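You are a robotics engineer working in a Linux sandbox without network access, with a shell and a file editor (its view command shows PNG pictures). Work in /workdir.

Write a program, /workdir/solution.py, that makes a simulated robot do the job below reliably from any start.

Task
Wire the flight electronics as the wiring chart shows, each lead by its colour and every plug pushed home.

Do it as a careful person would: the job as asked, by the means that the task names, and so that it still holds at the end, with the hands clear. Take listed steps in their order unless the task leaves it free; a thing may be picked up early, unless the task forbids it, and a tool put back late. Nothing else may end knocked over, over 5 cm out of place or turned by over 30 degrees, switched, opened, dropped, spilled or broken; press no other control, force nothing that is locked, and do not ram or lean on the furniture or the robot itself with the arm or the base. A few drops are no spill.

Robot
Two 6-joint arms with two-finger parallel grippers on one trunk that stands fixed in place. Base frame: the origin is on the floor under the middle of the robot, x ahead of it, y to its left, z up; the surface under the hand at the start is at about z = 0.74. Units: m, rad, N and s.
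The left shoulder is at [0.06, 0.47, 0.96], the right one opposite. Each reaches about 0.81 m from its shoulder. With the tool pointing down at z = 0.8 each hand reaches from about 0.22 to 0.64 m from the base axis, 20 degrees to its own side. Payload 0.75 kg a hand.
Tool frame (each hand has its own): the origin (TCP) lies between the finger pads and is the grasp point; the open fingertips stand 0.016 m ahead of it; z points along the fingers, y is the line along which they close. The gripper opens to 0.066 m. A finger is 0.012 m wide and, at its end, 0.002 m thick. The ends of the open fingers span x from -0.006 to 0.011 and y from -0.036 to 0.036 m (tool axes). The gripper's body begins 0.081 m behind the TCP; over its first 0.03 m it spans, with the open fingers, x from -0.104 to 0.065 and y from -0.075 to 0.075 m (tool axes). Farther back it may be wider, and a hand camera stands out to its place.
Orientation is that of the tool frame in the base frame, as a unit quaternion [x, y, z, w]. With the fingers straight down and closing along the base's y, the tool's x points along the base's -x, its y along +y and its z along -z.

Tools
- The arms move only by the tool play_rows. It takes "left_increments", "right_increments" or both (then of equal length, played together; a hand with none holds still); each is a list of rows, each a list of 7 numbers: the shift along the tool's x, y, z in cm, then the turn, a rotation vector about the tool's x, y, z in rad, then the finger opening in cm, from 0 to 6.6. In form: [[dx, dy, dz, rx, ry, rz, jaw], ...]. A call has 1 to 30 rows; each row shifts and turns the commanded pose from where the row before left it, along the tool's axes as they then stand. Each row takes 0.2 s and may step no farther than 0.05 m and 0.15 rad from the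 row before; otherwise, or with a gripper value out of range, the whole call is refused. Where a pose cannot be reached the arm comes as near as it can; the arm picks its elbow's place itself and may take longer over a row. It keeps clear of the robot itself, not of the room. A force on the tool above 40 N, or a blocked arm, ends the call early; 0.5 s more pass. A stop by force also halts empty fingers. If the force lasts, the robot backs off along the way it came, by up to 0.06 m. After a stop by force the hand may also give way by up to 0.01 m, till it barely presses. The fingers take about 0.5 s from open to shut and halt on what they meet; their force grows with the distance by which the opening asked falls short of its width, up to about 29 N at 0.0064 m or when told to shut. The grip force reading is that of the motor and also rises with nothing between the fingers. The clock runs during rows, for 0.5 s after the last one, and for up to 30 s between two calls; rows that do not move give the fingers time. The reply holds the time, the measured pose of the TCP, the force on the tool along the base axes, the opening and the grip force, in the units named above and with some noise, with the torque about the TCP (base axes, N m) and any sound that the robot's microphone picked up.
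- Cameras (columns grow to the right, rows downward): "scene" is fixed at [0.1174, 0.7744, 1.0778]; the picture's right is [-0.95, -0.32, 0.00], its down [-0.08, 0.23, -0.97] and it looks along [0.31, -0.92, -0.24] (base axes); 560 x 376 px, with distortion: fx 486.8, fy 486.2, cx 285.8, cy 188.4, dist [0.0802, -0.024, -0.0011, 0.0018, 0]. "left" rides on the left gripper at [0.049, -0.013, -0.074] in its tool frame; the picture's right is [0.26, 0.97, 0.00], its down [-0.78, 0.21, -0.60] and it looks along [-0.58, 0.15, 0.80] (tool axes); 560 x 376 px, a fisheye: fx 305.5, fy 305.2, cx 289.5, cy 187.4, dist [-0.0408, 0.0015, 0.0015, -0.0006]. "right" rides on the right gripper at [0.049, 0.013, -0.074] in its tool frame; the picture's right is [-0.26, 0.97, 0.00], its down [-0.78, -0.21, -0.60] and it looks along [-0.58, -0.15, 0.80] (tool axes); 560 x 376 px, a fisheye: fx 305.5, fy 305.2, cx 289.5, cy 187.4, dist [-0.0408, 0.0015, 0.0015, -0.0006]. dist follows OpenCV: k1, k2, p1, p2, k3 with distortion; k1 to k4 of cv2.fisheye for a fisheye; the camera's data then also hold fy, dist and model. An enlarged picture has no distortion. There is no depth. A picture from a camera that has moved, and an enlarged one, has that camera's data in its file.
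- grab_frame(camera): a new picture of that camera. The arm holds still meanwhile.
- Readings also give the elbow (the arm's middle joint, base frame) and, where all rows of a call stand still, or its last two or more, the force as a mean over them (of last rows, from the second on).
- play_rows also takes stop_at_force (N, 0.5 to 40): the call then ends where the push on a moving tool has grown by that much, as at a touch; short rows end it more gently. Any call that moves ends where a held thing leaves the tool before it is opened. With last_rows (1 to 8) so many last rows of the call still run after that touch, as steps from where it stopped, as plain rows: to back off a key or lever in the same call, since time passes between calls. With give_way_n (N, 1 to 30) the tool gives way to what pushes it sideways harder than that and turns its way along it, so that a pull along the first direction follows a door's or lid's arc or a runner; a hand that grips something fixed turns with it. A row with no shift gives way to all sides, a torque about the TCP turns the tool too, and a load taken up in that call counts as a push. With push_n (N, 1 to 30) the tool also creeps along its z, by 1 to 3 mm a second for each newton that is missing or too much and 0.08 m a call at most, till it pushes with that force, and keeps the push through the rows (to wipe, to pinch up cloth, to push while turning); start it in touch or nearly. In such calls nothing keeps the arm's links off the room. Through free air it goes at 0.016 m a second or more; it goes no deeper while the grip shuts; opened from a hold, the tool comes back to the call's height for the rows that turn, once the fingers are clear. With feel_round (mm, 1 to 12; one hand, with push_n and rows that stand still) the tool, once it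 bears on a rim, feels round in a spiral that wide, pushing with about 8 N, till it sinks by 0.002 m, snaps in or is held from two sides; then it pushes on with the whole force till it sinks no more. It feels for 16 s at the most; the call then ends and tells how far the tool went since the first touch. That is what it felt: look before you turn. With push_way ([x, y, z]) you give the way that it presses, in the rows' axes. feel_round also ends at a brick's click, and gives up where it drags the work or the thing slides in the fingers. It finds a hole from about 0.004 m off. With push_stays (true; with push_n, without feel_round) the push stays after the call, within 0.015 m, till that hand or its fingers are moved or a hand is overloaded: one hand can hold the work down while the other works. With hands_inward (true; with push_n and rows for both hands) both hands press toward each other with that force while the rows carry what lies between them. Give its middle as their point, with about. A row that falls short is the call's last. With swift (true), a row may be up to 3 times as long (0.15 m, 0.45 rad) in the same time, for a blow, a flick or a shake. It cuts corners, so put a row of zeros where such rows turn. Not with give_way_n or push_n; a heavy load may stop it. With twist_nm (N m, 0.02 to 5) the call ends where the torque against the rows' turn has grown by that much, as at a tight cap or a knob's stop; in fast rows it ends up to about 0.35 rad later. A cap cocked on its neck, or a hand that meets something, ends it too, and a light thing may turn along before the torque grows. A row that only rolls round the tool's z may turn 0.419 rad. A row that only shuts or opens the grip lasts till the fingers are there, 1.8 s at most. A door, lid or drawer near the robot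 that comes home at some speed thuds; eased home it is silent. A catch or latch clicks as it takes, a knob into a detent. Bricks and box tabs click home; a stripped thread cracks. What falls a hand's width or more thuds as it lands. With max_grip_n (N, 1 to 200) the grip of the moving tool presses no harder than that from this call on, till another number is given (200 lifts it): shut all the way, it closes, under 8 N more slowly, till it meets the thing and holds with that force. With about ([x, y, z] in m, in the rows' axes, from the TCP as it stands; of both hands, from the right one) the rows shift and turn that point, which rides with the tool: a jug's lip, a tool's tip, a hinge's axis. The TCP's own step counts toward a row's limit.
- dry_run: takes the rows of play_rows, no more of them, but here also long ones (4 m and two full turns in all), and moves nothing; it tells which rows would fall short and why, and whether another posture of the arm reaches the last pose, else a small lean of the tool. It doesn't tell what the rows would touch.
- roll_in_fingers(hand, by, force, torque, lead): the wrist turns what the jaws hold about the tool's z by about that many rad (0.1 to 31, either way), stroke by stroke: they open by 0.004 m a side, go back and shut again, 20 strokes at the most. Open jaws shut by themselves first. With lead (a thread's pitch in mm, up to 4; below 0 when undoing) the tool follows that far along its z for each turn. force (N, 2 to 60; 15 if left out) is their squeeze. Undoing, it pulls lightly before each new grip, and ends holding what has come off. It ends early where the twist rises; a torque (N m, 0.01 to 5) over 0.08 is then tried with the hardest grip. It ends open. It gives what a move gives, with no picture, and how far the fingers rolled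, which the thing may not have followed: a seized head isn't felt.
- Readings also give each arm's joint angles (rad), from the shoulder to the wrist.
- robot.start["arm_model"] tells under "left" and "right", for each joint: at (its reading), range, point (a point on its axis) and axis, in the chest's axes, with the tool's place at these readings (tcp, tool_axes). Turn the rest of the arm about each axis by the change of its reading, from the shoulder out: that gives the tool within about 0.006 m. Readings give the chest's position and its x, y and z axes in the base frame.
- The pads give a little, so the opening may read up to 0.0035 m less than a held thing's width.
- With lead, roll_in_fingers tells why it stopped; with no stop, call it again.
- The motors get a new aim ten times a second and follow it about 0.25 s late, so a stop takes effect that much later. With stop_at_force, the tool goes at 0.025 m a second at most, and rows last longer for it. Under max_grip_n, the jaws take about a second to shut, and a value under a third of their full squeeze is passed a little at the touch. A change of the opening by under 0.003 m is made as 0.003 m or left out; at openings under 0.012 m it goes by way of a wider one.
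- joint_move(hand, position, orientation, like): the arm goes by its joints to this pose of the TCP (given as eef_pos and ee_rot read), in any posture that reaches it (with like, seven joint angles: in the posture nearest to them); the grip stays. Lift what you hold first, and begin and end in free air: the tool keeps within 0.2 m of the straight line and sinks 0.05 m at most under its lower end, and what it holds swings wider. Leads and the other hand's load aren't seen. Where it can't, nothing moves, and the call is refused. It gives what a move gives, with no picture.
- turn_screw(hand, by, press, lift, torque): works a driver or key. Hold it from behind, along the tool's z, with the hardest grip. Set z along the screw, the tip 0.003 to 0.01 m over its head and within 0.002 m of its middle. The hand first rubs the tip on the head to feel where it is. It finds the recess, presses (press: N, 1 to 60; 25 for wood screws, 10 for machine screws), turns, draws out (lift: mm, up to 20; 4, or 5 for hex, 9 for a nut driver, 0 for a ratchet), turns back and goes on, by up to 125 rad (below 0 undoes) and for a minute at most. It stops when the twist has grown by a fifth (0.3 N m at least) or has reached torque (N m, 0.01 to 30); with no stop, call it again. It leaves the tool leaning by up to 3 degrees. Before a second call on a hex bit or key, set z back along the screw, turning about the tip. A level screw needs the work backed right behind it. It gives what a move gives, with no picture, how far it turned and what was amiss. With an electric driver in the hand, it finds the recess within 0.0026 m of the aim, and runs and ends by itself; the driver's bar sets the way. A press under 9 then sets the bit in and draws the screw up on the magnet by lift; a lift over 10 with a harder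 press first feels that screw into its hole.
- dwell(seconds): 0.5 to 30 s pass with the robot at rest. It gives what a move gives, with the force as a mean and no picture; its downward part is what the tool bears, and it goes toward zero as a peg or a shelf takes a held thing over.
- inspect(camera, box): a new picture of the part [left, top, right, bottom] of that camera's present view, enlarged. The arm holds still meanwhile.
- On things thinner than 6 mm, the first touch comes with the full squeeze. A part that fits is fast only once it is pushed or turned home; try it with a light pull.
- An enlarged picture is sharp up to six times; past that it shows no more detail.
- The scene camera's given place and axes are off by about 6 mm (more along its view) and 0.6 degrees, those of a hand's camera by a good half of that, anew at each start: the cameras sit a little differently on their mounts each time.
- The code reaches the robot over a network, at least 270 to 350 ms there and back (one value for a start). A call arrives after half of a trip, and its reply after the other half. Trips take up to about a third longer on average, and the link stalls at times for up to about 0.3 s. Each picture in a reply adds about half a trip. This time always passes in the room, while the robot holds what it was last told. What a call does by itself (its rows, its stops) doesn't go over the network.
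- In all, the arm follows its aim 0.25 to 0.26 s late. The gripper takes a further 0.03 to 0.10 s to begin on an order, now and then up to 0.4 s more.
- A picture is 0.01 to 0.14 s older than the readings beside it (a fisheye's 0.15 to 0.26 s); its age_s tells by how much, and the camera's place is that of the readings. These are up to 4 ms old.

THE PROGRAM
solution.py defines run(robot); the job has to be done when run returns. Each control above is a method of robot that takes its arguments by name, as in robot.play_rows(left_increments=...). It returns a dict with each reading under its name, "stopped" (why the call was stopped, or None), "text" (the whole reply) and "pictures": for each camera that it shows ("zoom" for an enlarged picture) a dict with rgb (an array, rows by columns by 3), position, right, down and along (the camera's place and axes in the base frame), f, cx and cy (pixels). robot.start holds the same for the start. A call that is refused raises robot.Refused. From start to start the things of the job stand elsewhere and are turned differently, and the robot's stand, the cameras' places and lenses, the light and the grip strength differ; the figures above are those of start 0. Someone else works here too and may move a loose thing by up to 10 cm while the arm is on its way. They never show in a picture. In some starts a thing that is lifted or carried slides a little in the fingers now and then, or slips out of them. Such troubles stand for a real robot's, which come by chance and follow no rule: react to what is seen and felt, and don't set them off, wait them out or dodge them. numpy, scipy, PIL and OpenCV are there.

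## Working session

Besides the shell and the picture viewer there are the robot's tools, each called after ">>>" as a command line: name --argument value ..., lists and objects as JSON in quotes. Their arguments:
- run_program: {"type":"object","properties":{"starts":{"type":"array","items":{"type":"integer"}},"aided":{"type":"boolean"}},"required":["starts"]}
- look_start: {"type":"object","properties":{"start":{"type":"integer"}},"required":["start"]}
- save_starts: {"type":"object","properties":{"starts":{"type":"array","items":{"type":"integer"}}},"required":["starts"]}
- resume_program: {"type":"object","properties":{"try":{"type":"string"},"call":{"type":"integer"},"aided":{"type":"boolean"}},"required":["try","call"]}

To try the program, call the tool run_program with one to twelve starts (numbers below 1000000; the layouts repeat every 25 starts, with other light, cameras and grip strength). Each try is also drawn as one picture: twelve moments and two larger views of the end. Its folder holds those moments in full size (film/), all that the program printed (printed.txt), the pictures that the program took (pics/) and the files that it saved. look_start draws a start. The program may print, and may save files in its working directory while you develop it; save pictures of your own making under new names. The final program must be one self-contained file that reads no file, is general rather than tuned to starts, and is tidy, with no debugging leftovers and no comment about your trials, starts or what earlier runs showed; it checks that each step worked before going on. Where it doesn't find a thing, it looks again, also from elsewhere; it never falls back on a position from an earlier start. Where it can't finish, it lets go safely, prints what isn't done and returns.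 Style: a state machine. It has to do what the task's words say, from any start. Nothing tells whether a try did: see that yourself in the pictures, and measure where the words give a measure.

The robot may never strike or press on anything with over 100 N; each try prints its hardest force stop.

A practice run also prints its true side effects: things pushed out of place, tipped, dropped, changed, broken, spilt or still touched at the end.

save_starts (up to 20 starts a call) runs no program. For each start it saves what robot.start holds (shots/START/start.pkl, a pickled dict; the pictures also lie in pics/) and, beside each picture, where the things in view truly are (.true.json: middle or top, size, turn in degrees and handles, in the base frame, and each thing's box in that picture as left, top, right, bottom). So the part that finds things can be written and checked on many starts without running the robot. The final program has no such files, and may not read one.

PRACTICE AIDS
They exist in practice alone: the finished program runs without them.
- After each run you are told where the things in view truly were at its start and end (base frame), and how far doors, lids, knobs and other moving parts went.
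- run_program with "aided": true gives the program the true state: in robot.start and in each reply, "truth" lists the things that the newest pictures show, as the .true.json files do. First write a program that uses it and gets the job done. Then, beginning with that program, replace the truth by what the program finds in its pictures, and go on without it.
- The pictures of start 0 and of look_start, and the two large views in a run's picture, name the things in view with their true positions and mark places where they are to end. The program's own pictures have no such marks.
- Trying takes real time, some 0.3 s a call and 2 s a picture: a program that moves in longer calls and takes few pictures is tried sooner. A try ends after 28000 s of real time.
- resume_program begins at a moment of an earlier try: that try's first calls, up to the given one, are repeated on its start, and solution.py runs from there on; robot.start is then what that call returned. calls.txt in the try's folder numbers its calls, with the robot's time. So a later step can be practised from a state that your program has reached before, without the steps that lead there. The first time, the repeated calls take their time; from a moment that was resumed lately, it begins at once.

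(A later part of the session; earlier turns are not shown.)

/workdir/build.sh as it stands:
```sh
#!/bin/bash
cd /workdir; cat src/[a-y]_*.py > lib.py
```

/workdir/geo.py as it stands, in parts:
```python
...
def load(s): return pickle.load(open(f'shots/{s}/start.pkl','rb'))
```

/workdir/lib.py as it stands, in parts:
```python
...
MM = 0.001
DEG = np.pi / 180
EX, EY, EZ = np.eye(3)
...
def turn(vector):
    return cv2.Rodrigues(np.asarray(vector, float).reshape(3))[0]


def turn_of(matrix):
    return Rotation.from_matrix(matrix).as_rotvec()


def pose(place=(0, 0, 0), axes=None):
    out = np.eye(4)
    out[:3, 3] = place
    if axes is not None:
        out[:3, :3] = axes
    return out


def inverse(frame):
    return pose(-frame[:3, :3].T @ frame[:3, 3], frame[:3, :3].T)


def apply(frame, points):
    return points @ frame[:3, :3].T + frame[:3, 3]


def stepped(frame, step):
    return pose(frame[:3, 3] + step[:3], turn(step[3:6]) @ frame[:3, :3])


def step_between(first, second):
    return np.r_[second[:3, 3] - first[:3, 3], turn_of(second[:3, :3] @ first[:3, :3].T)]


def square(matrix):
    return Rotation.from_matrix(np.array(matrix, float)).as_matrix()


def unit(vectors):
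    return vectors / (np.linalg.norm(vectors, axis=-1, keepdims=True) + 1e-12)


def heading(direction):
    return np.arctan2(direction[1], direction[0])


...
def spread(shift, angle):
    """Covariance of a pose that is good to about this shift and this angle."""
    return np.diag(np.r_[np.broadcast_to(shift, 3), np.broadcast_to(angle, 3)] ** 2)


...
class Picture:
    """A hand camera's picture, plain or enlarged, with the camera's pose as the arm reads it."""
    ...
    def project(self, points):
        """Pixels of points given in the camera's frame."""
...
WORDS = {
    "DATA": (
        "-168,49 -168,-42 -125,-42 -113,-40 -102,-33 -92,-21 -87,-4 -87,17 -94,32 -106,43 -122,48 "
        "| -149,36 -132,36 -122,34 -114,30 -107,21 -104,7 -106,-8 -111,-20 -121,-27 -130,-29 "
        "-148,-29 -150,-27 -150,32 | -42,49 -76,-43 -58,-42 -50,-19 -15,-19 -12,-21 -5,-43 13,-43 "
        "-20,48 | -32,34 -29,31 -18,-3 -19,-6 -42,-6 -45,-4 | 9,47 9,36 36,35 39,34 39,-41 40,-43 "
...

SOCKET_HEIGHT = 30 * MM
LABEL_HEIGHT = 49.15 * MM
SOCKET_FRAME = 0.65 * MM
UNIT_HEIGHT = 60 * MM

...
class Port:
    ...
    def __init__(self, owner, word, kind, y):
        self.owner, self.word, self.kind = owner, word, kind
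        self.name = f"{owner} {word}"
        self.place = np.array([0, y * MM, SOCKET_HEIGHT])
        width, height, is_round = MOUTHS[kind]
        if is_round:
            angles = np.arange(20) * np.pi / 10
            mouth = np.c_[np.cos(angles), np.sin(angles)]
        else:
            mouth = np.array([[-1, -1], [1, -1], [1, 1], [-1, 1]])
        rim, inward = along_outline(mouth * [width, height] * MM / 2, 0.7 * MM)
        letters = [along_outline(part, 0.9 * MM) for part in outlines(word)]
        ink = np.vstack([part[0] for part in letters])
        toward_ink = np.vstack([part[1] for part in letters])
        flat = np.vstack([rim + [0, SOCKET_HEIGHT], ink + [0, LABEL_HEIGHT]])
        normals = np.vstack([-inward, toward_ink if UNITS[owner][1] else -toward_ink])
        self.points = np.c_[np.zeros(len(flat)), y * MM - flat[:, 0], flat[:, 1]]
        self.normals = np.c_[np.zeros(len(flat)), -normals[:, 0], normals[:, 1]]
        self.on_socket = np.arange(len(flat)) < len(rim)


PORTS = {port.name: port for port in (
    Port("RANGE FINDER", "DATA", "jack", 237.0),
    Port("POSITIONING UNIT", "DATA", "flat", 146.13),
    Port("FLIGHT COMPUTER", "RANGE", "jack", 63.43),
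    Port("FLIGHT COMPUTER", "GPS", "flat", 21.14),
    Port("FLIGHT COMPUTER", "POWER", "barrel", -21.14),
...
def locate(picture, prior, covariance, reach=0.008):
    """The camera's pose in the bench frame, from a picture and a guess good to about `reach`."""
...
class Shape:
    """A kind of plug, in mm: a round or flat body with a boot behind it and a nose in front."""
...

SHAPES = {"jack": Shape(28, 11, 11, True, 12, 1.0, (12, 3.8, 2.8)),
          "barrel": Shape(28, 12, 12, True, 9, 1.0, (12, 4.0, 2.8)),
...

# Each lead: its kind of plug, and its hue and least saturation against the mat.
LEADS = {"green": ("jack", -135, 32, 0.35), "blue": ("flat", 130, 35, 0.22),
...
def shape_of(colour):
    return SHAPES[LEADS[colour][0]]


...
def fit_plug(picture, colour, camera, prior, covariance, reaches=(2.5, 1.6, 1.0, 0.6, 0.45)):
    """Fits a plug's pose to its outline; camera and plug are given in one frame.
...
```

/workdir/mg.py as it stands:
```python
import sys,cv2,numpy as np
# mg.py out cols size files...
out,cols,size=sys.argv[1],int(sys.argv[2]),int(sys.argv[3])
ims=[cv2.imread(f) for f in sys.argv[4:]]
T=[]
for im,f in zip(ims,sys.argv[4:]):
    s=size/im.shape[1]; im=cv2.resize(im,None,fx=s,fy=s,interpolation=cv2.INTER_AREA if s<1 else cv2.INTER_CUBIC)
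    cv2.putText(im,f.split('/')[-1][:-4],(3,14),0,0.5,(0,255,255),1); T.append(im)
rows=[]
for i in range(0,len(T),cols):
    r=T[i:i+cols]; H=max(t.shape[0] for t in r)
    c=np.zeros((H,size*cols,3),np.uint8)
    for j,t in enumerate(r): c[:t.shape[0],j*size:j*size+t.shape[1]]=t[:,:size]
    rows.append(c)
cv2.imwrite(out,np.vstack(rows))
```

View /workdir/start0/pics/000_scene.png

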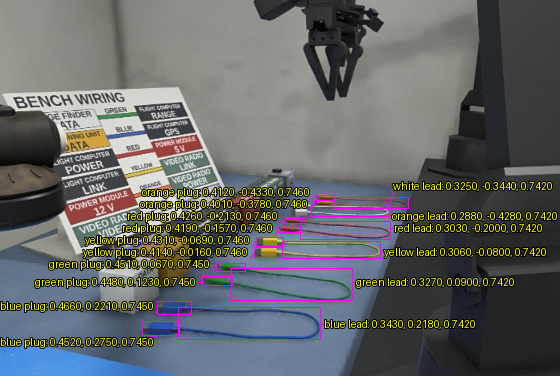

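View /workdir/start0/pics/000_left.png

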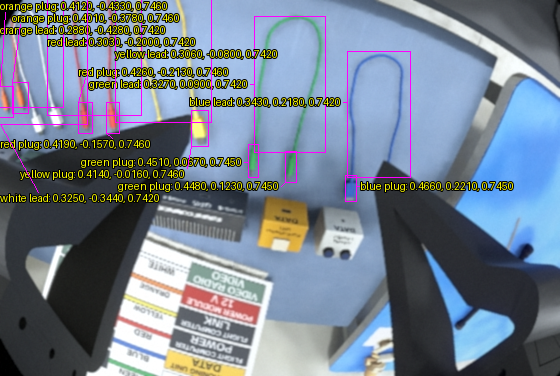

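```bash
cd /workdir && cat mkwords.py sysid.py && python -c "
import pickle,numpy as np
np.set_printoptions(suppress=True,precision=3)
G,X=pickle.load(open('calib.pkl','rb'))
for k,v in X.items(): print(k,v)
from lib import *
print(list(WORDS))
s=pickle.load(open('shots/0/start.pkl','rb')); print(s.keys()); print(s['arm_model']['left']); print(s['text'])
"; cat runs/009*/calls.txt | head -20
```

```text
import pickle, numpy as np, cv2, textwrap
W=pickle.load(open('words.pkl','rb'))
# socket centres (a,b) relative to the crop's port centre
C={('range',0):(-.26,.83),('pos',0):(-.17,.73),('fc',0):(-.29,.56),('fc',1):(-.6,.52),('fc',2):(-.89,.41),('fc',3):(-1.15,.29),('pm',0):(.72,.36),('pm',1):(-1.39,.25),('radio',0):(1.88,.27),('radio',1):(.78,.19),('radio',2):(-.33,.06),('cam',0):(-.23,-.21)}
U={'DATA':[('range',0),('pos',0)],'RANGE':[('fc',0)],'GPS':[('fc',1)],'POWER':[('fc',2),('radio',0)],'LINK':[('fc',3),('radio',1)],'5 V':[('pm',0)],'12 V':[('pm',1)],'VIDEO':[('radio',2),('cam',0)]}
out=[]; vis=[]
for word,ks in U.items():
    acc=0
    for k in ks:
        a,b=C[k]; u,v=np.meshgrid(-19+(np.arange(1520)+.5)*.025,26-(np.arange(560)+.5)*.025)  # u to the right
        v2=v+u*(-0.0021)
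        acc=acc+cv2.remap(W[k].astype(np.float32),((21-(a-u))/.05-.5).astype(np.float32),((28-(b+v2))/.05-.5).astype(np.float32),cv2.INTER_CUBIC)/len(ks)
    m=(acc>0.52).astype(np.uint8); m[:25]=0
    cs,hi=cv2.findContours(m,cv2.RETR_CCOMP,cv2.CHAIN_APPROX_NONE); polys=[]
    for c in cs:
        if cv2.contourArea(c)<500: continue
        c=c[:,0].astype(float); c=np.roll(c,-np.argmin(c[:,0]+c[:,1]),0)
        ap=cv2.approxPolyDP(c.astype(np.float32)[:,None],5.0,True)[:,0]
        idx=sorted({int(np.argmin(np.linalg.norm(c-p,axis=1))) for p in ap})
        # move each side onto the least-squares line of its stretch of contour
        L=[]
        for i,j in zip(idx,idx[1:]+[idx[0]+len(c)]):
            n=j-i; t=min(8,n//4); s=c[np.arange(i+t,j-t+1)%len(c)]; mu=s.mean(0); d=np.linalg.svd(s-mu)[2][0]; L.append((mu,np.array([-d[1],d[0]])))
        pts=[]
        for q,i in enumerate(idx):
            (m0,n0),(m1,n1)=L[q-1],L[q]; Aa=np.vstack([n0,n1,.05*np.eye(2)]); pts.append(np.linalg.lstsq(Aa,np.r_[n0@m0,n1@m1,.05*c[i]],rcond=None)[0])
        pts=np.array(pts); pts=np.round(np.c_[-19+(pts[:,0]+.5)*.025,26-(pts[:,1]+.5)*.025-19]*10).astype(int)
        polys.append(pts)
    polys.sort(key=lambda p:p[:,0].min())
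    out.append((word,' | '.join(' '.join('%d,%d'%tuple(p) for p in P) for P in polys)))
    im=cv2.cvtColor((np.clip(acc,0,1)*160).astype(np.uint8),cv2.COLOR_GRAY2BGR)
    for P in polys: cv2.polylines(im,[np.c_[(P[:,0]/10+19)/.025,(7-P[:,1]/10)/.025].astype(np.int32)],True,(0,255,0),4)
    vis.append(cv2.resize(im,None,fx=.2,fy=.2,interpolation=cv2.INTER_AREA))
    print(word,sum(map(len,polys)),[int(np.sign(cv2.contourArea(P.astype(np.float32),True))) for P in polys])
with open('src/b_words.py','w') as f:
    f.write('# Outlines of the printed port names, in 0.1 mm about the middle of the word (right, up).\nWORDS = {\n')
    for w,s in out:
        lines=textwrap.wrap(s,88); f.write(f'    "{w}": (\n'+'\n'.join(f'        "{l} "' for l in lines)+'),\n')
    f.write('}\n\n')
cv2.imwrite('tmp/a.png',np.vstack([np.hstack(vis[:4]),np.hstack(vis[4:])]))
from kin import *
import sys
np.set_printoptions(suppress=True,precision=1,linewidth=170,floatmode='fixed')
def series(run):
    s,L=pickle.load(open(f'runs/{run}/log.pkl','rb'))
    K={h:Kin(s,h) for h in ('left','right')}; C={h:[K[h].p0.copy(),K[h].R0.copy(),K[h].q0.copy()] for h in K}; out=[]
    for i,(n,k,o,l) in enumerate(L):
        if n!='play_rows': continue
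        for h in K:
            if h+'_increments' not in k: continue
            p,R,q=C[h]; qs=[q]
            for r in k[h+'_increments']:
                p=p+R@np.array(r[:3])/100; R=R@rod(np.array(r[3:6])); q,_=K[h].ik(p,R,q); qs.append(q)
            C[h]=[p,R,q]
            qm,_=K[h].ik(np.array(o[h+'_eef_pos']),Rot.from_quat(o[h+'_ee_rot']).as_matrix(),np.array(o[h+'_joint angles'])[J])
            out.append((i+1,h,np.array(qs),qm,o))
    return out,K
if __name__=='__main__':
    for i,h,qs,qm,o in series(sys.argv[1])[0]:
        print(i,h[0],np.degrees(qm).round(0).astype(int),'last step',(qs[-1]-qs[-2])*1000,'cmd-meas',(qs[-1]-qm)*1000)
shape [[28.688 11.27  11.     0.524 11.989  4.079  2.702]
 [28.181 12.21  12.     0.582 12.04   4.108  2.655]
 [28.595 17.351 10.286  1.4   11.97   4.047  2.561]
 [27.815 17.171 13.229  1.528 11.964  4.061  2.525]
 [31.732 19.547 13.382  3.472 12.381  3.99   2.418]]
plug [[ -50.817  140.383    2.675    0.006    0.01 ]
 [ -48.378   83.131    2.708   -0.004   -0.119]
 [ -49.605  297.982   15.24     0.       0.   ]
 [ -30.775  242.231   14.707    0.002    0.057]
 [ -80.445 -136.066    7.24     0.       0.   ]
 [ -69.22  -196.072    6.775    0.001    0.018]
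 [ -86.878    7.611   17.929    0.001   -0.024]
 [ -69.693  -45.797   18.649   -0.001    0.017]
 [ -97.354 -356.077   11.113    0.       0.   ]
 [ -86.975 -411.159   12.082   -0.      -0.002]
 [ -64.581 -260.342   18.416   -0.005   -0.014]
 [ -48.88  -314.369   18.706   -0.001    0.026]]
porty [ 0.158  0.598  0.    -0.036  0.001 -0.     0.772  0.716  0.299  0.106
 -0.097 -0.452]
box [ 1.612 -0.143  2.795  0.505  0.302]
lab [[ 1.564  0.061  0.816  0.194]
 [ 0.013  0.037  0.37  -0.068]
 [ 0.029  0.055  0.122 -0.026]
 [ 0.319  0.038  0.085  0.027]
 [ 0.309  0.025 -0.525 -0.009]
 [ 0.178  0.025  0.001 -0.049]
 [ 0.142 -0.019 -0.768 -0.03 ]
 [ 0.662 -0.028 -0.084 -0.039]]
grow [-0.209 -0.051 -0.108]
['DATA', 'RANGE', 'GPS', 'POWER', 'LINK', '5 V', '12 V', 'VIDEO']
dict_keys(['stopped', 'text', 'clock', 'left_eef_pos', 'left_ee_rot', 'left_contact_force', 'left_torque', 'left_gripper_width', 'left_finger_force', 'left_joint angles', 'left_elbow', 'right_eef_pos', 'right_ee_rot', 'right_contact_force', 'right_torque', 'right_gripper_width', 'right_finger_force', 'right_joint angles', 'right_elbow', 'chest position', 'chest axes', 'pictures', 'arm_model'])
{'at': [1.06343, 0.3276, 0.00017, 1.16937, -0.00052, 1.6619, 1.05889], 'range': [[-3.05433, 3.05433], [-1.81514, 1.22173], [0.0, 0.0], [0.03491, 3.10669], [-3.05433, 3.05433], [-1.8326, 2.19911], [-3.05433, 3.05433]], 'point': [[0.06, 0.47, -0.0481], [0.06, 0.47, 0.0], [0.06, 0.47, 0.0], [0.1343, 0.3363, 0.2649], [0.2312, 0.162, 0.2796], [0.2796, 0.0748, 0.287], [0.2788, 0.0764, 0.1822]], 'axis': [[0.0, 0.0, -1.0], [0.8741, 0.4858, 0.0], [0.0, 0.0, 0.0], [0.8741, 0.4858, 0.0], [-0.4845, 0.8717, -0.0737], [0.874, 0.4858, 0.0005], [0.0081, -0.0155, 0.9998]], 'slides': [False, False, False, False, False, False, False], 'tcp': [0.2781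, 0.0779, 0.0873], 'tool_axes': [[-1.0, 0.0037, 0.0073], [0.0038, 0.9999, 0.0155], [-0.0073, 0.0155, -0.9999]]}
clock: 0.0
left_eef_pos: [0.2782, 0.0779, 1.0472]
left_ee_rot: [0.002, 1.0, 0.008, -0.004]
left_contact_force: [-0.7, -0.4, 0.5]
left_torque: [0.02, -0.01, -0.03]
left_gripper_width: 0.0661
left_finger_force: 0.0
left_joint angles: [1.063, 0.328, 0.0, 1.169, 0.0, 1.662, 1.059]
left_elbow: [0.1341, 0.336, 1.225]
right_eef_pos: [0.3317, -0.2542, 1.0959]
right_ee_rot: [-0.002, 1.0, -0.003, -0.006]
right_contact_force: [0.9, 0.0, 1.0]
right_torque: [-0.02, 0.05, -0.02]
right_gripper_width: 0.0661
right_finger_force: 0.0
right_joint angles: [0.672, -0.026, 0.0, 1.482, 0.002, 1.7, 0.668]
right_elbow: [0.101, -0.438, 1.261]
chest position: [0.0, -0.0001, 0.96]
chest axes: [[1.0, -0.0002, 0.0], [0.0002, 1.0, 0.0], [0.0, 0.0, 1.0]]
1 3.1 s play_rows
2 3.4 s grab_frame
3 3.9 s inspect
4 4.4 s inspect
5 7.2 s play_rows
6 7.5 s grab_frame
7 8.0 s inspect
8 8.4 s inspect
9 10.6 s play_rows
10 10.9 s grab_frame
11 11.5 s inspect
12 11.9 s inspect
13 13.7 s play_rows
14 14.0 s grab_frame
15 14.5 s inspect
16 15.0 s inspect
17 17.8 s play_rows
18 18.1 s grab_frame
19 18.6 s inspect
20 19.1 s inspect
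```

```bash
cd /workdir && cat > bake.py <<'EOF'
# applies the label corrections of calib.pkl to the outlines in src/b_words.py (run once per calibration)
import pickle, numpy as np, textwrap, sys
exec(open('src/b_words.py').read())
X=pickle.load(open(sys.argv[1],'rb'))[1]
kz,dl,hs,proud,shear=X['box']
with open('src/b_words.py','w') as f:
    f.write('# Outlines of the printed port names, in 0.1 mm about the middle of the word (right, up).\nWORDS = {\n')
    for (w,s),L in zip(WORDS.items(),X['lab']):
        parts=[]
        for part in s.split('|'):
            P=np.array([p.split(',') for p in part.split()],float)
            Q=np.c_[P[:,0]*(1+L[0]/100)-L[1]*10-P[:,1]*shear/100, P[:,1]*(1+(kz+L[2])/100)+L[3]*10]
            parts.append(' '.join('%d,%d'%tuple(p) for p in np.round(Q)))
        lines=textwrap.wrap(' | '.join(parts),88); f.write(f'    "{w}": (\n'+'\n'.join(f'        "{l} "' for l in lines)+'),\n')
    f.write('}\n\n')
EOF
cp src/b_words.py tmp/b_words_0.py; python bake.py calib.pkl
python - <<'EOF'
import re
s=open('src/c_bench.py').read()
s=s.replace("SOCKET_HEIGHT = 30 * MM\nLABEL_HEIGHT = 49.15 * MM\nSOCKET_FRAME = 0.65 * MM\n","SOCKET_HEIGHT = 32 * MM\nLABEL_HEIGHT = 51 * MM\nSOCKET_PROUD = 0.5 * MM\n")
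for a,b in zip(["237.0","146.13","-138.77","-182.88","-258.03","-301.13","-344.24","-431.45"],["237.16","146.73","-138.0","-182.16","-257.73","-301.02","-344.34","-431.9"]): s=s.replace(a+")",b+")")
s=s.replace("        self.on_socket = np.arange(len(flat)) < len(rim)\n","        self.on_socket = np.arange(len(flat)) < len(rim)\n        self.points[self.on_socket, 0] = -SOCKET_PROUD\n")
open('src/c_bench.py','w').write(s)
s=open('src/d_plug.py').read()
i=s.index('SHAPES = {'); j=s.index('# Each lead: its kind')
s=s[:i]+'''SHAPES = {"jack": Shape(28.4, 11.2, 11.2, True, 12, 0.5, (12, 4.05, 2.6)),
          "barrel": Shape(28.2, 12.2, 12.2, True, 8, 0.6, (12, 4.05, 2.6)),
          "flat": Shape(28.4, 17.3, 10.2, False, 8, 1.4, (12, 4.05, 2.6)),
          "square": Shape(28.0, 17.2, 13.2, False, 11, 1.5, (12, 4.05, 2.6)),
          "video": Shape(28.2, 19.4, 10.5, False, 8, 1.4, (12, 4.05, 2.6))}

'''+s[j:]
open('src/d_plug.py','w').write(s)
EOF
cat > src/e_arm.py <<'EOF'
# ---------------------------------------------------------------------------------------------
# The arms.
# ---------------------------------------------------------------------------------------------

JOINTS = [0, 1, 3, 4, 5, 6]
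PLAY = np.array([4, 28, 17, 8, 7, 9]) * 0.001      # rad of command that friction swallows on a reversal
SAG = np.array([0, 7, 0, 5, -3, -3]) * 0.001       # reading less command, in the middle of that play
OPEN = 0.066


def tool_axes(yaw, pitch):
    """Fingers down, leaning forward by the pitch, closing across the heading."""
    return turn(yaw * EZ) @ turn(-pitch * EY) @ np.diag([-1.0, 1.0, -1.0])


def line(first, last, stride, swing=0.1):
    """Poses at even steps from the first (left out) to the last."""
    step = step_between(first, last)
    count = int(max(1, np.ceil(np.linalg.norm(step[:3]) / stride), np.ceil(np.linalg.norm(step[3:]) / swing)))
    return [stepped(first, step * (k + 1) / count) for k in range(count)]


class Arm:
    """One arm and its camera. Its joints have play, so it keeps apart what it told and what it reads."""

    def __init__(self, robot, side):
        self.robot, self.side = robot, side
        start = robot.start
        model = start["arm_model"][side]
        chest = pose(start["chest position"], square(np.transpose(start["chest axes"])))
        self.zero = np.array(model["at"])[JOINTS]
        self.limits = np.array(model["range"])[JOINTS]
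        self.pivots = apply(chest, np.array(model["point"])[JOINTS])
        self.axes = unit(np.array(model["axis"])[JOINTS] @ chest[:3, :3].T)
        self.zero_tool = chest @ pose(model["tcp"], square(np.transpose(model["tool_axes"])))
        self.read(start)
        self.aim, self.aim_joints, self.sag = self.tool, self.joints, SAG.copy()
        self.jaw = OPEN
        self.lens = Picture(start["pictures"][side])
        self.mount = inverse(self.tool) @ self.lens.read

    def forward(self, joints):
        """The tool's pose at these joint angles, and its slopes."""
        frame, axes, pivots = np.eye(4), [], []
        for angle, axis, pivot in zip(joints - self.zero, self.axes, self.pivots):
            axes.append(frame[:3, :3] @ axis)
            pivots.append(apply(frame, pivot))
            swing = turn(angle * axis)
            frame = frame @ pose(pivot - swing @ pivot, swing)
        tool = frame @ self.zero_tool
        return tool, np.vstack([np.cross(axes, tool[:3, 3] - pivots).T, np.transpose(axes)])

    def solve(self, target, joints):
        """The joint angles near these that come closest to a pose, and the distance left."""
        weights = np.array([1, 1, 1, 0.2, 0.2, 0.2])
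        for _ in range(40):
            tool, slopes = self.forward(joints)
            miss = step_between(tool, target) * weights
            if np.linalg.norm(miss) < 2e-6:
                break
            slopes = slopes * weights[:, None]
            change = np.linalg.solve(slopes.T @ slopes + 1e-6 * np.eye(6), slopes.T @ miss)
            joints = np.clip(joints + change * min(1, 0.3 / np.abs(change).max()), *self.limits.T)
        return joints, np.linalg.norm(miss)

    def read(self, reply):
        side = self.side
        self.tool = pose(reply[side + "_eef_pos"], Rotation.from_quat(reply[side + "_ee_rot"]).as_matrix())
        self.joints = self.solve(self.tool, np.array(reply[side + "_joint angles"])[JOINTS])[0]
        self.force = np.array(reply[side + "_contact_force"], float)
        self.width = reply[side + "_gripper_width"]
        self.text, self.stopped = reply["text"], reply["stopped"]

    def play(self, aims, **options):
        """Sends the commanded pose through these poses."""
        rows = []
        for aim in aims:
            step = inverse(self.aim) @ aim
            row = np.r_[100 * step[:3, 3], turn_of(step[:3, :3])]
            rows.append([*(row * (np.abs(row).max() > 1e-7)).tolist(), 100 * self.jaw])
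            self.aim = aim
        self.read(self.robot.play_rows(**{self.side + "_increments": rows}, **options))
        self.aim_joints = self.solve(self.aim, self.joints)[0]

    def follow(self, path, **options):
        """Moves the tool, as it is read, through these poses, taking up the joints' play."""
        joints, offsets, aims = self.joints, self.joints - self.aim_joints, []
        marks, sense = joints, np.zeros(6)
        for target in path:
            joints = self.solve(target, joints)[0]
            moved = np.abs(joints - marks) > 0.0006
            sense = np.where(moved, np.sign(joints - marks), sense)
            marks = np.where(moved, joints, marks)
            offsets = np.where(sense == 0, offsets, self.sag - sense * PLAY / 2)
            aim = self.forward(joints - offsets)[0]
            aims += line(aims[-1] if aims else self.aim, aim, 0.048, 0.14)
        before = self.joints
        for first in range(0, len(aims), 30):
            self.play(aims[first:first + 30], **options)
            if self.stopped:
                return False
        offsets = self.joints - self.aim_joints
        driven = (self.joints - before) * sense > 0.002
        self.sag = np.where(driven, offsets + sense * PLAY / 2,
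                            np.clip(self.sag, offsets - PLAY / 2, offsets + PLAY / 2))
        return True

    def go(self, *targets, stride=0.03, **options):
        path = []
        for target in targets:
            path += line(path[-1] if path else self.tool, target, stride)
        return self.follow(path, **options)

    def grip(self, opening, **options):
        self.jaw = opening
        self.play([self.aim] * 2, **options)

    def look(self):
        return Picture(self.robot.grab_frame(camera=self.side)["pictures"][self.side])

    def zoom(self, point, width):
        """An enlarged picture round a point given in the camera's frame; the width is in plain pixels."""
        middle = np.clip(self.lens.project(point), width / 2, self.lens.size - width / 2)
        box = np.round(np.r_[middle - width / 2, middle + width / 2]).astype(int).tolist()
        return Picture(self.robot.inspect(camera=self.side, box=box)["pictures"]["zoom"])


EOF
./build.sh
cat > dev.py <<'EOF'
import pickle, time
np.set_printoptions(suppress=True,precision=2,linewidth=170)
LOG=[]
class Rec:
    def __init__(s,r): s.r=r; s.last=r.start; s.n=0; s.Refused=r.Refused; s.start=r.start
    def __getattr__(s,name):
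        def f(**k):
            o=getattr(s.r,name)(**k); s.n+=1
            if 'clock' in o: s.last=o
            LOG.append((name,k,o,s.last))
            return o
        return f
    def save(s): pickle.dump((s.start,LOG),open('log.pkl','wb'))
def say(a,tag=''):
    o=a.robot.last; e=np.degrees(Rotation.from_matrix(a.tool[:3,:3]@tool_axes(0,0).T).as_euler('xyz'))
    extra=[l for l in o['text'].split('\n') if not l.startswith(('left','right','chest','clock'))]
    print(a.robot.n,tag,a.side[0],(a.tool[:3,3]*1000).round(1),e.round(1),'F',a.force,'w',a.width,'t',o['clock'],extra or '')
def show(T): return np.r_[T[:3,3]*1000,turn_of(T[:3,:3])/DEG].round(2)
EOF
cat > ex1.py <<'EOF'
def experiment(r):
    B=pose([0.5139,-0.01956,0.7423],turn([0,0,-0.236*DEG])); Bi=inverse(B)
    a=Arm(r,'left'); colour='blue'; sh=shape_of(colour); port=PORTS['POSITIONING UNIT DATA']; pitch=30*DEG
    plug=pose([-0.0308,0.2422,sh.height/2],turn([0,0,14.7*DEG]))
    def tool_for(plug,up=0):
        yaw=heading(plug[:3,0]); R=tool_axes(yaw,pitch)
        p=apply(plug,np.array([-0.016,0,0])); p[2]=0.0015+0.016*np.cos(pitch)+0.011*np.sin(pitch)+up
        tip=R@[0.0025,0,0.010]
        return pose(p-[tip[0],tip[1],0],R)
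    def seen(point,width,cam,cov,reach):
        pic=a.zoom(apply(inverse(cam),point),width); f=locate(pic,cam,cov,reach)
        print('   fix',show(inverse(Bi@pic.read)@f.camera),{k:round(float(v),2) for k,v in f.labels.items()},'sd',np.sqrt(np.diag(f.covariance))*[1e3,1e3,1e3,57,57,57])
        return pic,f
    def reading_for(cam_now,cam_want):
        s=step_between(cam_now,cam_want); Rb=B[:3,:3]
        return stepped(a.tool@a.mount,np.r_[Rb@s[:3],Rb@s[3:]])@inverse(a.mount)
    a.jaw=0.04
    a.go(B@tool_for(plug,0.08),B@tool_for(plug,0.035)); say(a,'hover')
    pic=a.look(); f=locate(pic,Bi@pic.read,spread(0.005,2*DEG),0.012); print(f.labels)
    z=a.zoom(apply(inverse(f.camera)@plug,np.array([-0.015,0,0])),160)
    plug,c,q=fit_plug(z,colour,f.camera,plug,spread([.005,.005,.001],[.005,.005,.1]),(5,3,2,1,.6,.45)); print('plug',show(plug),q)
    a.go(reading_for(f.camera,tool_for(plug,0.008)@a.mount),stride=0.01); say(a,'near')
    pic=a.look(); f=locate(pic,Bi@pic.read,spread(0.005,2*DEG),0.012); print(f.labels)
    a.go(reading_for(f.camera,tool_for(plug)@a.mount),stride=0.004); say(a,'down')
    a.grip(0); say(a,'grip')
    pic=a.look(); f=locate(pic,Bi@pic.read,spread(0.005,2*DEG),0.012); print(f.labels)
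    z=a.zoom(apply(inverse(f.camera)@plug,np.array([-0.015,0,0])),130)
    plug,c,q=fit_plug(z,colour,f.camera,plug,spread([.003,.005,.002],[.03,.03,.1]),(5,3,2,1,.6,.45)); print('plug gripped',show(plug),q)
    held=inverse(f.camera)@plug
    socket=pose(port.place)
    def want(gap,up=0): return pose(port.place+[-sh.nose-gap,0,up])@inverse(held)
    a.go(stepped(a.tool,[-0.015,0,0.04,0,0,0]),reading_for(f.camera,want(0.035,0.004)),stride=0.015); say(a,'before')
    z=a.zoom(apply(held,np.array([-0.012,0,0])),130)
    held,c,q=fit_plug(z,colour,np.eye(4),held,spread(0.002,3*DEG)); print('held',show(inverse(a.mount)),show(a.mount@held),q,np.sqrt(np.diag(c))*[1e3,1e3,1e3,57,57,57])
    pic=a.look(); f=locate(pic,Bi@pic.read,spread(0.005,2*DEG),0.012); print(f.labels)
    def measure():
        nonlocal f,last
        cam=stepped(f.camera,np.r_[B[:3,:3].T@step_between(last,a.tool@a.mount)[:3],B[:3,:3].T@step_between(last,a.tool@a.mount)[3:]])
        z,f=seen(port.place+[0,0,0.006],130,cam,f.covariance+spread(0.0007,0.4*DEG),0.004); last=z.read
        print('   tip',show(inverse(socket)@f.camera@held@pose([sh.nose,0,0])))
    last=pic.read; measure()
    for gap in (0.024,0.014,0.007,0.003):
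        a.go(reading_for(f.camera,want(gap)),stride=0.004); say(a,'gap %g'%gap); measure()
    pickle.dump((f.camera,held),open('state.pkl','wb'))
    way=(a.tool[:3,:3].T@B[:3,0]).tolist()
    a.play([a.aim]*5,push_n=8,push_way=way); say(a,'push8'); measure()
    a.play([a.aim]*5,push_n=25,push_way=way,feel_round=4); say(a,'feel'); measure()
    a.play([a.aim]*3); say(a,'still'); measure()
    a.grip(0.03); say(a,'open'); measure()
    a.play(line(a.aim,stepped(a.aim,[-0.02,0,0.06,0,0,0]),0.01)); say(a,'up')
    pic=a.look(); a.zoom(apply(inverse(Bi@pic.read),port.place+[-0.01,0,0]),130)
def run(robot):
    r=Rec(robot)
    try: experiment(r)
    finally: r.save()
EOF
cat lib.py dev.py ex1.py > solution.py; python -c "import solution"
```

```text
(no output)
```

>>> run_program --starts '[0]'

```text
start 0: the program ran to its end; ended at 42 s after 32 calls; force stops 1, the hardest at 40 N; side effects: none; picture: runs/010_start0/film.png
truly, at the start (base frame, m): green lead middle [0.327, 0.09, 0.742]; green plug middle [0.448, 0.123, 0.745], turned -87.0 degrees; green plug middle [0.451, 0.067, 0.745], turned -87.0 degrees; blue lead middle [0.343, 0.218, 0.742]; blue plug middle [0.452, 0.275, 0.745], turned -75.0 degrees; blue plug middle [0.466, 0.221, 0.745], turned -75.0 degrees; red lead middle [0.303, -0.2, 0.742]; red plug middle [0.419, -0.157, 0.746], turned -83.0 degrees; red plug middle [0.426, -0.213, 0.746], turned -83.0 degrees; yellow lead middle [0.306, -0.08, 0.742]; yellow plug middle [0.414, -0.016, 0.746], turned -72.0 degrees; yellow plug middle [0.431, -0.069, 0.746], turned -72.0 degrees; orange lead middle [0.288, -0.428, 0.742]; orange plug middle [0.401, -0.378, 0.746], turned -79.0 degrees; orange plug middle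 [0.412, -0.433, 0.746], turned -79.0 degrees; white lead middle [0.325, -0.344, 0.742]
truly, at the end (base frame, m): green lead middle [0.327, 0.09, 0.742]; green plug middle [0.448, 0.123, 0.745], turned -87.0 degrees; green plug middle [0.451, 0.067, 0.745], turned -87.0 degrees; blue lead middle [0.359, 0.185, 0.749]; blue plug middle [0.452, 0.275, 0.745], turned -75.0 degrees; blue plug middle [0.496, 0.13, 0.772], turned -90.0 degrees; red lead middle [0.303, -0.2, 0.742]; red plug middle [0.419, -0.157, 0.746], turned -83.0 degrees; red plug middle [0.426, -0.213, 0.746], turned -83.0 degrees; yellow lead middle [0.306, -0.08, 0.742]; yellow plug middle [0.414, -0.016, 0.746], turned -72.0 degrees; yellow plug middle [0.431, -0.069, 0.746], turned -72.0 degrees; orange lead middle [0.288, -0.428, 0.742]; orange plug middle [0.401, -0.378, 0.746], turned -79.0 degrees; orange plug middle [0.412, -0.433, 0.746], turned -79.0 degrees; white lead middle [0.325, -0.344, 0.742]
 4.7   -0.11  -1.4    0.56]
14 gap 0.024 l [463.6 128.2 790.5] [ -0.9 -30.1   0.2] F [-7.8  8.   2.4] w 0.0157 t 16.2 
   fix [-1.57  0.61 -0.01  0.41 -0.01  0.33] {'POSITIONING UNIT DATA': 0.8} sd [0.29 0.58 0.44 0.07 0.2  0.24]
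   tip [-23.45  -0.26  -0.55  -0.03  -0.82   0.17]
16 gap 0.014 l [473.4 129.8 790.7] [ -0.8 -29.1  -0.2] F [-7.8  8.4  2.8] w 0.0157 t 18.1 
   fix [-1.15  0.1   0.02  0.21 -0.2   0.34] {'POSITIONING UNIT DATA': 0.77} sd [0.28 0.56 0.38 0.08 0.19 0.25]
   tip [-13.92   1.07  -0.57   0.09  -0.01  -0.33]
18 gap 0.007 l [479.9 127.8 791.7] [ -0.8 -29.1   0.3] F [-8.2  8.2  2.4] w 0.0157 t 19.9 
   fix [-1.05 -0.51  0.01 -0.11 -0.27  0.31] {'POSITIONING UNIT DATA': 0.71} sd [0.29 0.55 0.35 0.08 0.19 0.26]
   tip [-7.24 -0.74  0.36  0.05 -0.33  0.12]
20 gap 0.003 l [484.  127.9 791.2] [ -1.  -28.6   0.3] F [-9.2  9.5  2.3] w 0.0157 t 21.6 
   fix [-0.84  0.2   0.01  0.23 -0.36  0.38] {'POSITIONING UNIT DATA': 0.68} sd [0.32 0.57 0.39 0.09 0.22 0.28]
   tip [-3.28 -0.65 -0.29 -0.14  0.5  -0.26]
22 push8 l [488.3 127.3 790. ] [ -0.4 -27.8   0.1] F [-20.8  16.2  10.2] w 0.0159 t 23.9 
   fix [-1.01  0.51 -0.42  0.39 -0.32  0.36] {'POSITIONING UNIT DATA': 0.66} sd [0.32 0.56 0.37 0.1  0.22 0.29]
   tip [ 0.29 -0.79 -1.5   0.37  1.43  0.01]
24 feel l [500.3 128.7 789.1] [  0.9 -25.4  -1. ] F [ 3.9 -4.4  4.2] w 0.0159 t 33.6 ['the left tool went since the first touch: [0.0118, 0.0008, -0.001]', 'heard: snap', 'stops so far: 1, the hardest at 40 N', 'stopped in row 5 (left hand): the force on the tool passed its limit at 40 N (the readings are from after the stop); the commanded pose is now the measured one']
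   fix [-1.11  1.15 -0.03  0.55 -0.3   0.24] {'POSITIONING UNIT DATA': 0.55} sd [0.31 0.56 0.28 0.14 0.21 0.32]
   tip [11.81  0.29 -3.59  1.4   3.76 -0.59]
26 still l [500.1 128.8 789.1] [  0.8 -25.6  -1.1] F [ 6.1 -5.4  1.3] w 0.0159 t 35.6 ['stops so far: 1, the hardest at 40 N']
   fix [-0.81  1.92 -0.13  1.   -0.47  0.33] {'POSITIONING UNIT DATA': 0.55} sd [0.33 0.62 0.29 0.17 0.21 0.34]
   tip [11.51  0.19 -3.63  1.26  4.15 -0.85]
28 open l [499.6 128.9 788.7] [  0.8 -25.4  -1.1] F [-4.8  6.1  1.3] w 0.0299 t 38.4 ['stops so far: 1, the hardest at 40 N']
   fix [-1.09  2.24  0.01  1.21 -0.39  0.48] {'POSITIONING UNIT DATA': 0.99} sd [0.25 0.53 0.27 0.14 0.18 0.28]
   tip [11.26  0.52 -4.11  1.43  4.58 -0.89]
30 up l [483.1 128.2 841.6] [  1.  -25.3  -1.3] F [ 8.6 -7.9 -4.8] w 0.0299 t 41.1 ['stops so far: 1, the hardest at 40 N']
```

```bash
cd /workdir; head -16 runs/010_start0/printed.txt; ls runs/010_start0/pics/*.png; cd runs/010_start0/pics; python /workdir/mg.py /workdir/tmp/a.png 4 380 $(ls *zoom.png | sed -n '1,4p;8,9p;11p;13p')
```

```text
1 hover l [466.  217.9 797.9] [ -0.  -29.8  14.8] F [ 0.7 -2.2  4.2] w 0.04 t 3.3 
{'RANGE FINDER DATA': np.float64(0.8415300546448088), 'POSITIONING UNIT DATA': np.float64(0.8852459016393442)}
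plug [-30.35 242.94   5.3   -0.34   0.57  14.7 ] 0.8918918918918919
4 near l [462.6 217.9 770.7] [ -1.1 -32.8  15.7] F [ 1.4 -1.5  4.3] w 0.04 t 5.8 
{'RANGE FINDER DATA': np.float64(0.8907103825136612), 'POSITIONING UNIT DATA': np.float64(0.03278688524590164)}
6 down l [466.8 219.1 763.8] [ -0.4 -31.1  15.5] F [-7.4  6.9  3.2] w 0.04 t 7.8 
7 grip l [466.8 219.6 763.4] [ -0.  -31.1  15.2] F [-6.7  5.8  3.4] w 0.0157 t 9.2 
{'RANGE FINDER DATA': np.float64(0.3989071038251366), 'POSITIONING UNIT DATA': np.float64(0.546448087431694)}
plug gripped [-28.66 244.55   4.67   1.06   0.13  15.13] 0.7524752475247525
10 before l [450.9 127.9 795. ] [ -1.  -31.2   0.8] F [-6.8  7.3  4.1] w 0.0157 t 13.0 
held [ -0.16  -3.39  89.72  31.19  23.92 -72.51] [  -8.05    0.6    23.86   -0.26 -151.19    0.87] 0.75 [0.04 0.04 0.2  0.22 0.21 0.3 ]
{'RANGE FINDER DATA': np.float64(0.04918032786885246), 'POSITIONING UNIT DATA': np.float64(0.7868852459016393), 'FLIGHT COMPUTER RANGE': np.float64(0.39408866995073893), 'FLIGHT COMPUTER GPS': np.float64(0.7608695652173914), 'FLIGHT COMPUTER POWER': np.float64(0.3368421052631579)}
   fix [-1.92  1.83 -0.07  0.97  0.09  0.37] {'POSITIONING UNIT DATA': 0.79} sd [0.3  0.51 0.48 0.07 0.2  0.2 ]
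   tip [-35.62  -0.74   4.7   -0.11  -1.4    0.56]
14 gap 0.024 l [463.6 128.2 790.5] [ -0.9 -30.1   0.2] F [-7.8  8.   2.4] w 0.0157 t 16.2 
   fix [-1.57  0.61 -0.01  0.41 -0.01  0.33] {'POSITIONING UNIT DATA': 0.8} sd [0.29 0.58 0.44 0.07 0.2  0.24]
runs/010_start0/pics/000_left.png
runs/010_start0/pics/000_right.png
runs/010_start0/pics/000_scene.png
runs/010_start0/pics/002_left.png
runs/010_start0/pics/003_zoom.png
runs/010_start0/pics/006_left.png
runs/010_start0/pics/009_left.png
runs/010_start0/pics/010_zoom.png
runs/010_start0/pics/013_zoom.png
runs/010_start0/pics/014_left.png
runs/010_start0/pics/015_zoom.png
runs/010_start0/pics/017_zoom.png
runs/010_start0/pics/020_zoom.png
runs/010_start0/pics/022_zoom.png
runs/010_start0/pics/024_zoom.png
runs/010_start0/pics/027_zoom.png
runs/010_start0/pics/030_zoom.png
runs/010_start0/pics/032_zoom.png
runs/010_start0/pics/034_zoom.png
runs/010_start0/pics/037_left.png
runs/010_start0/pics/038_zoom.png
```

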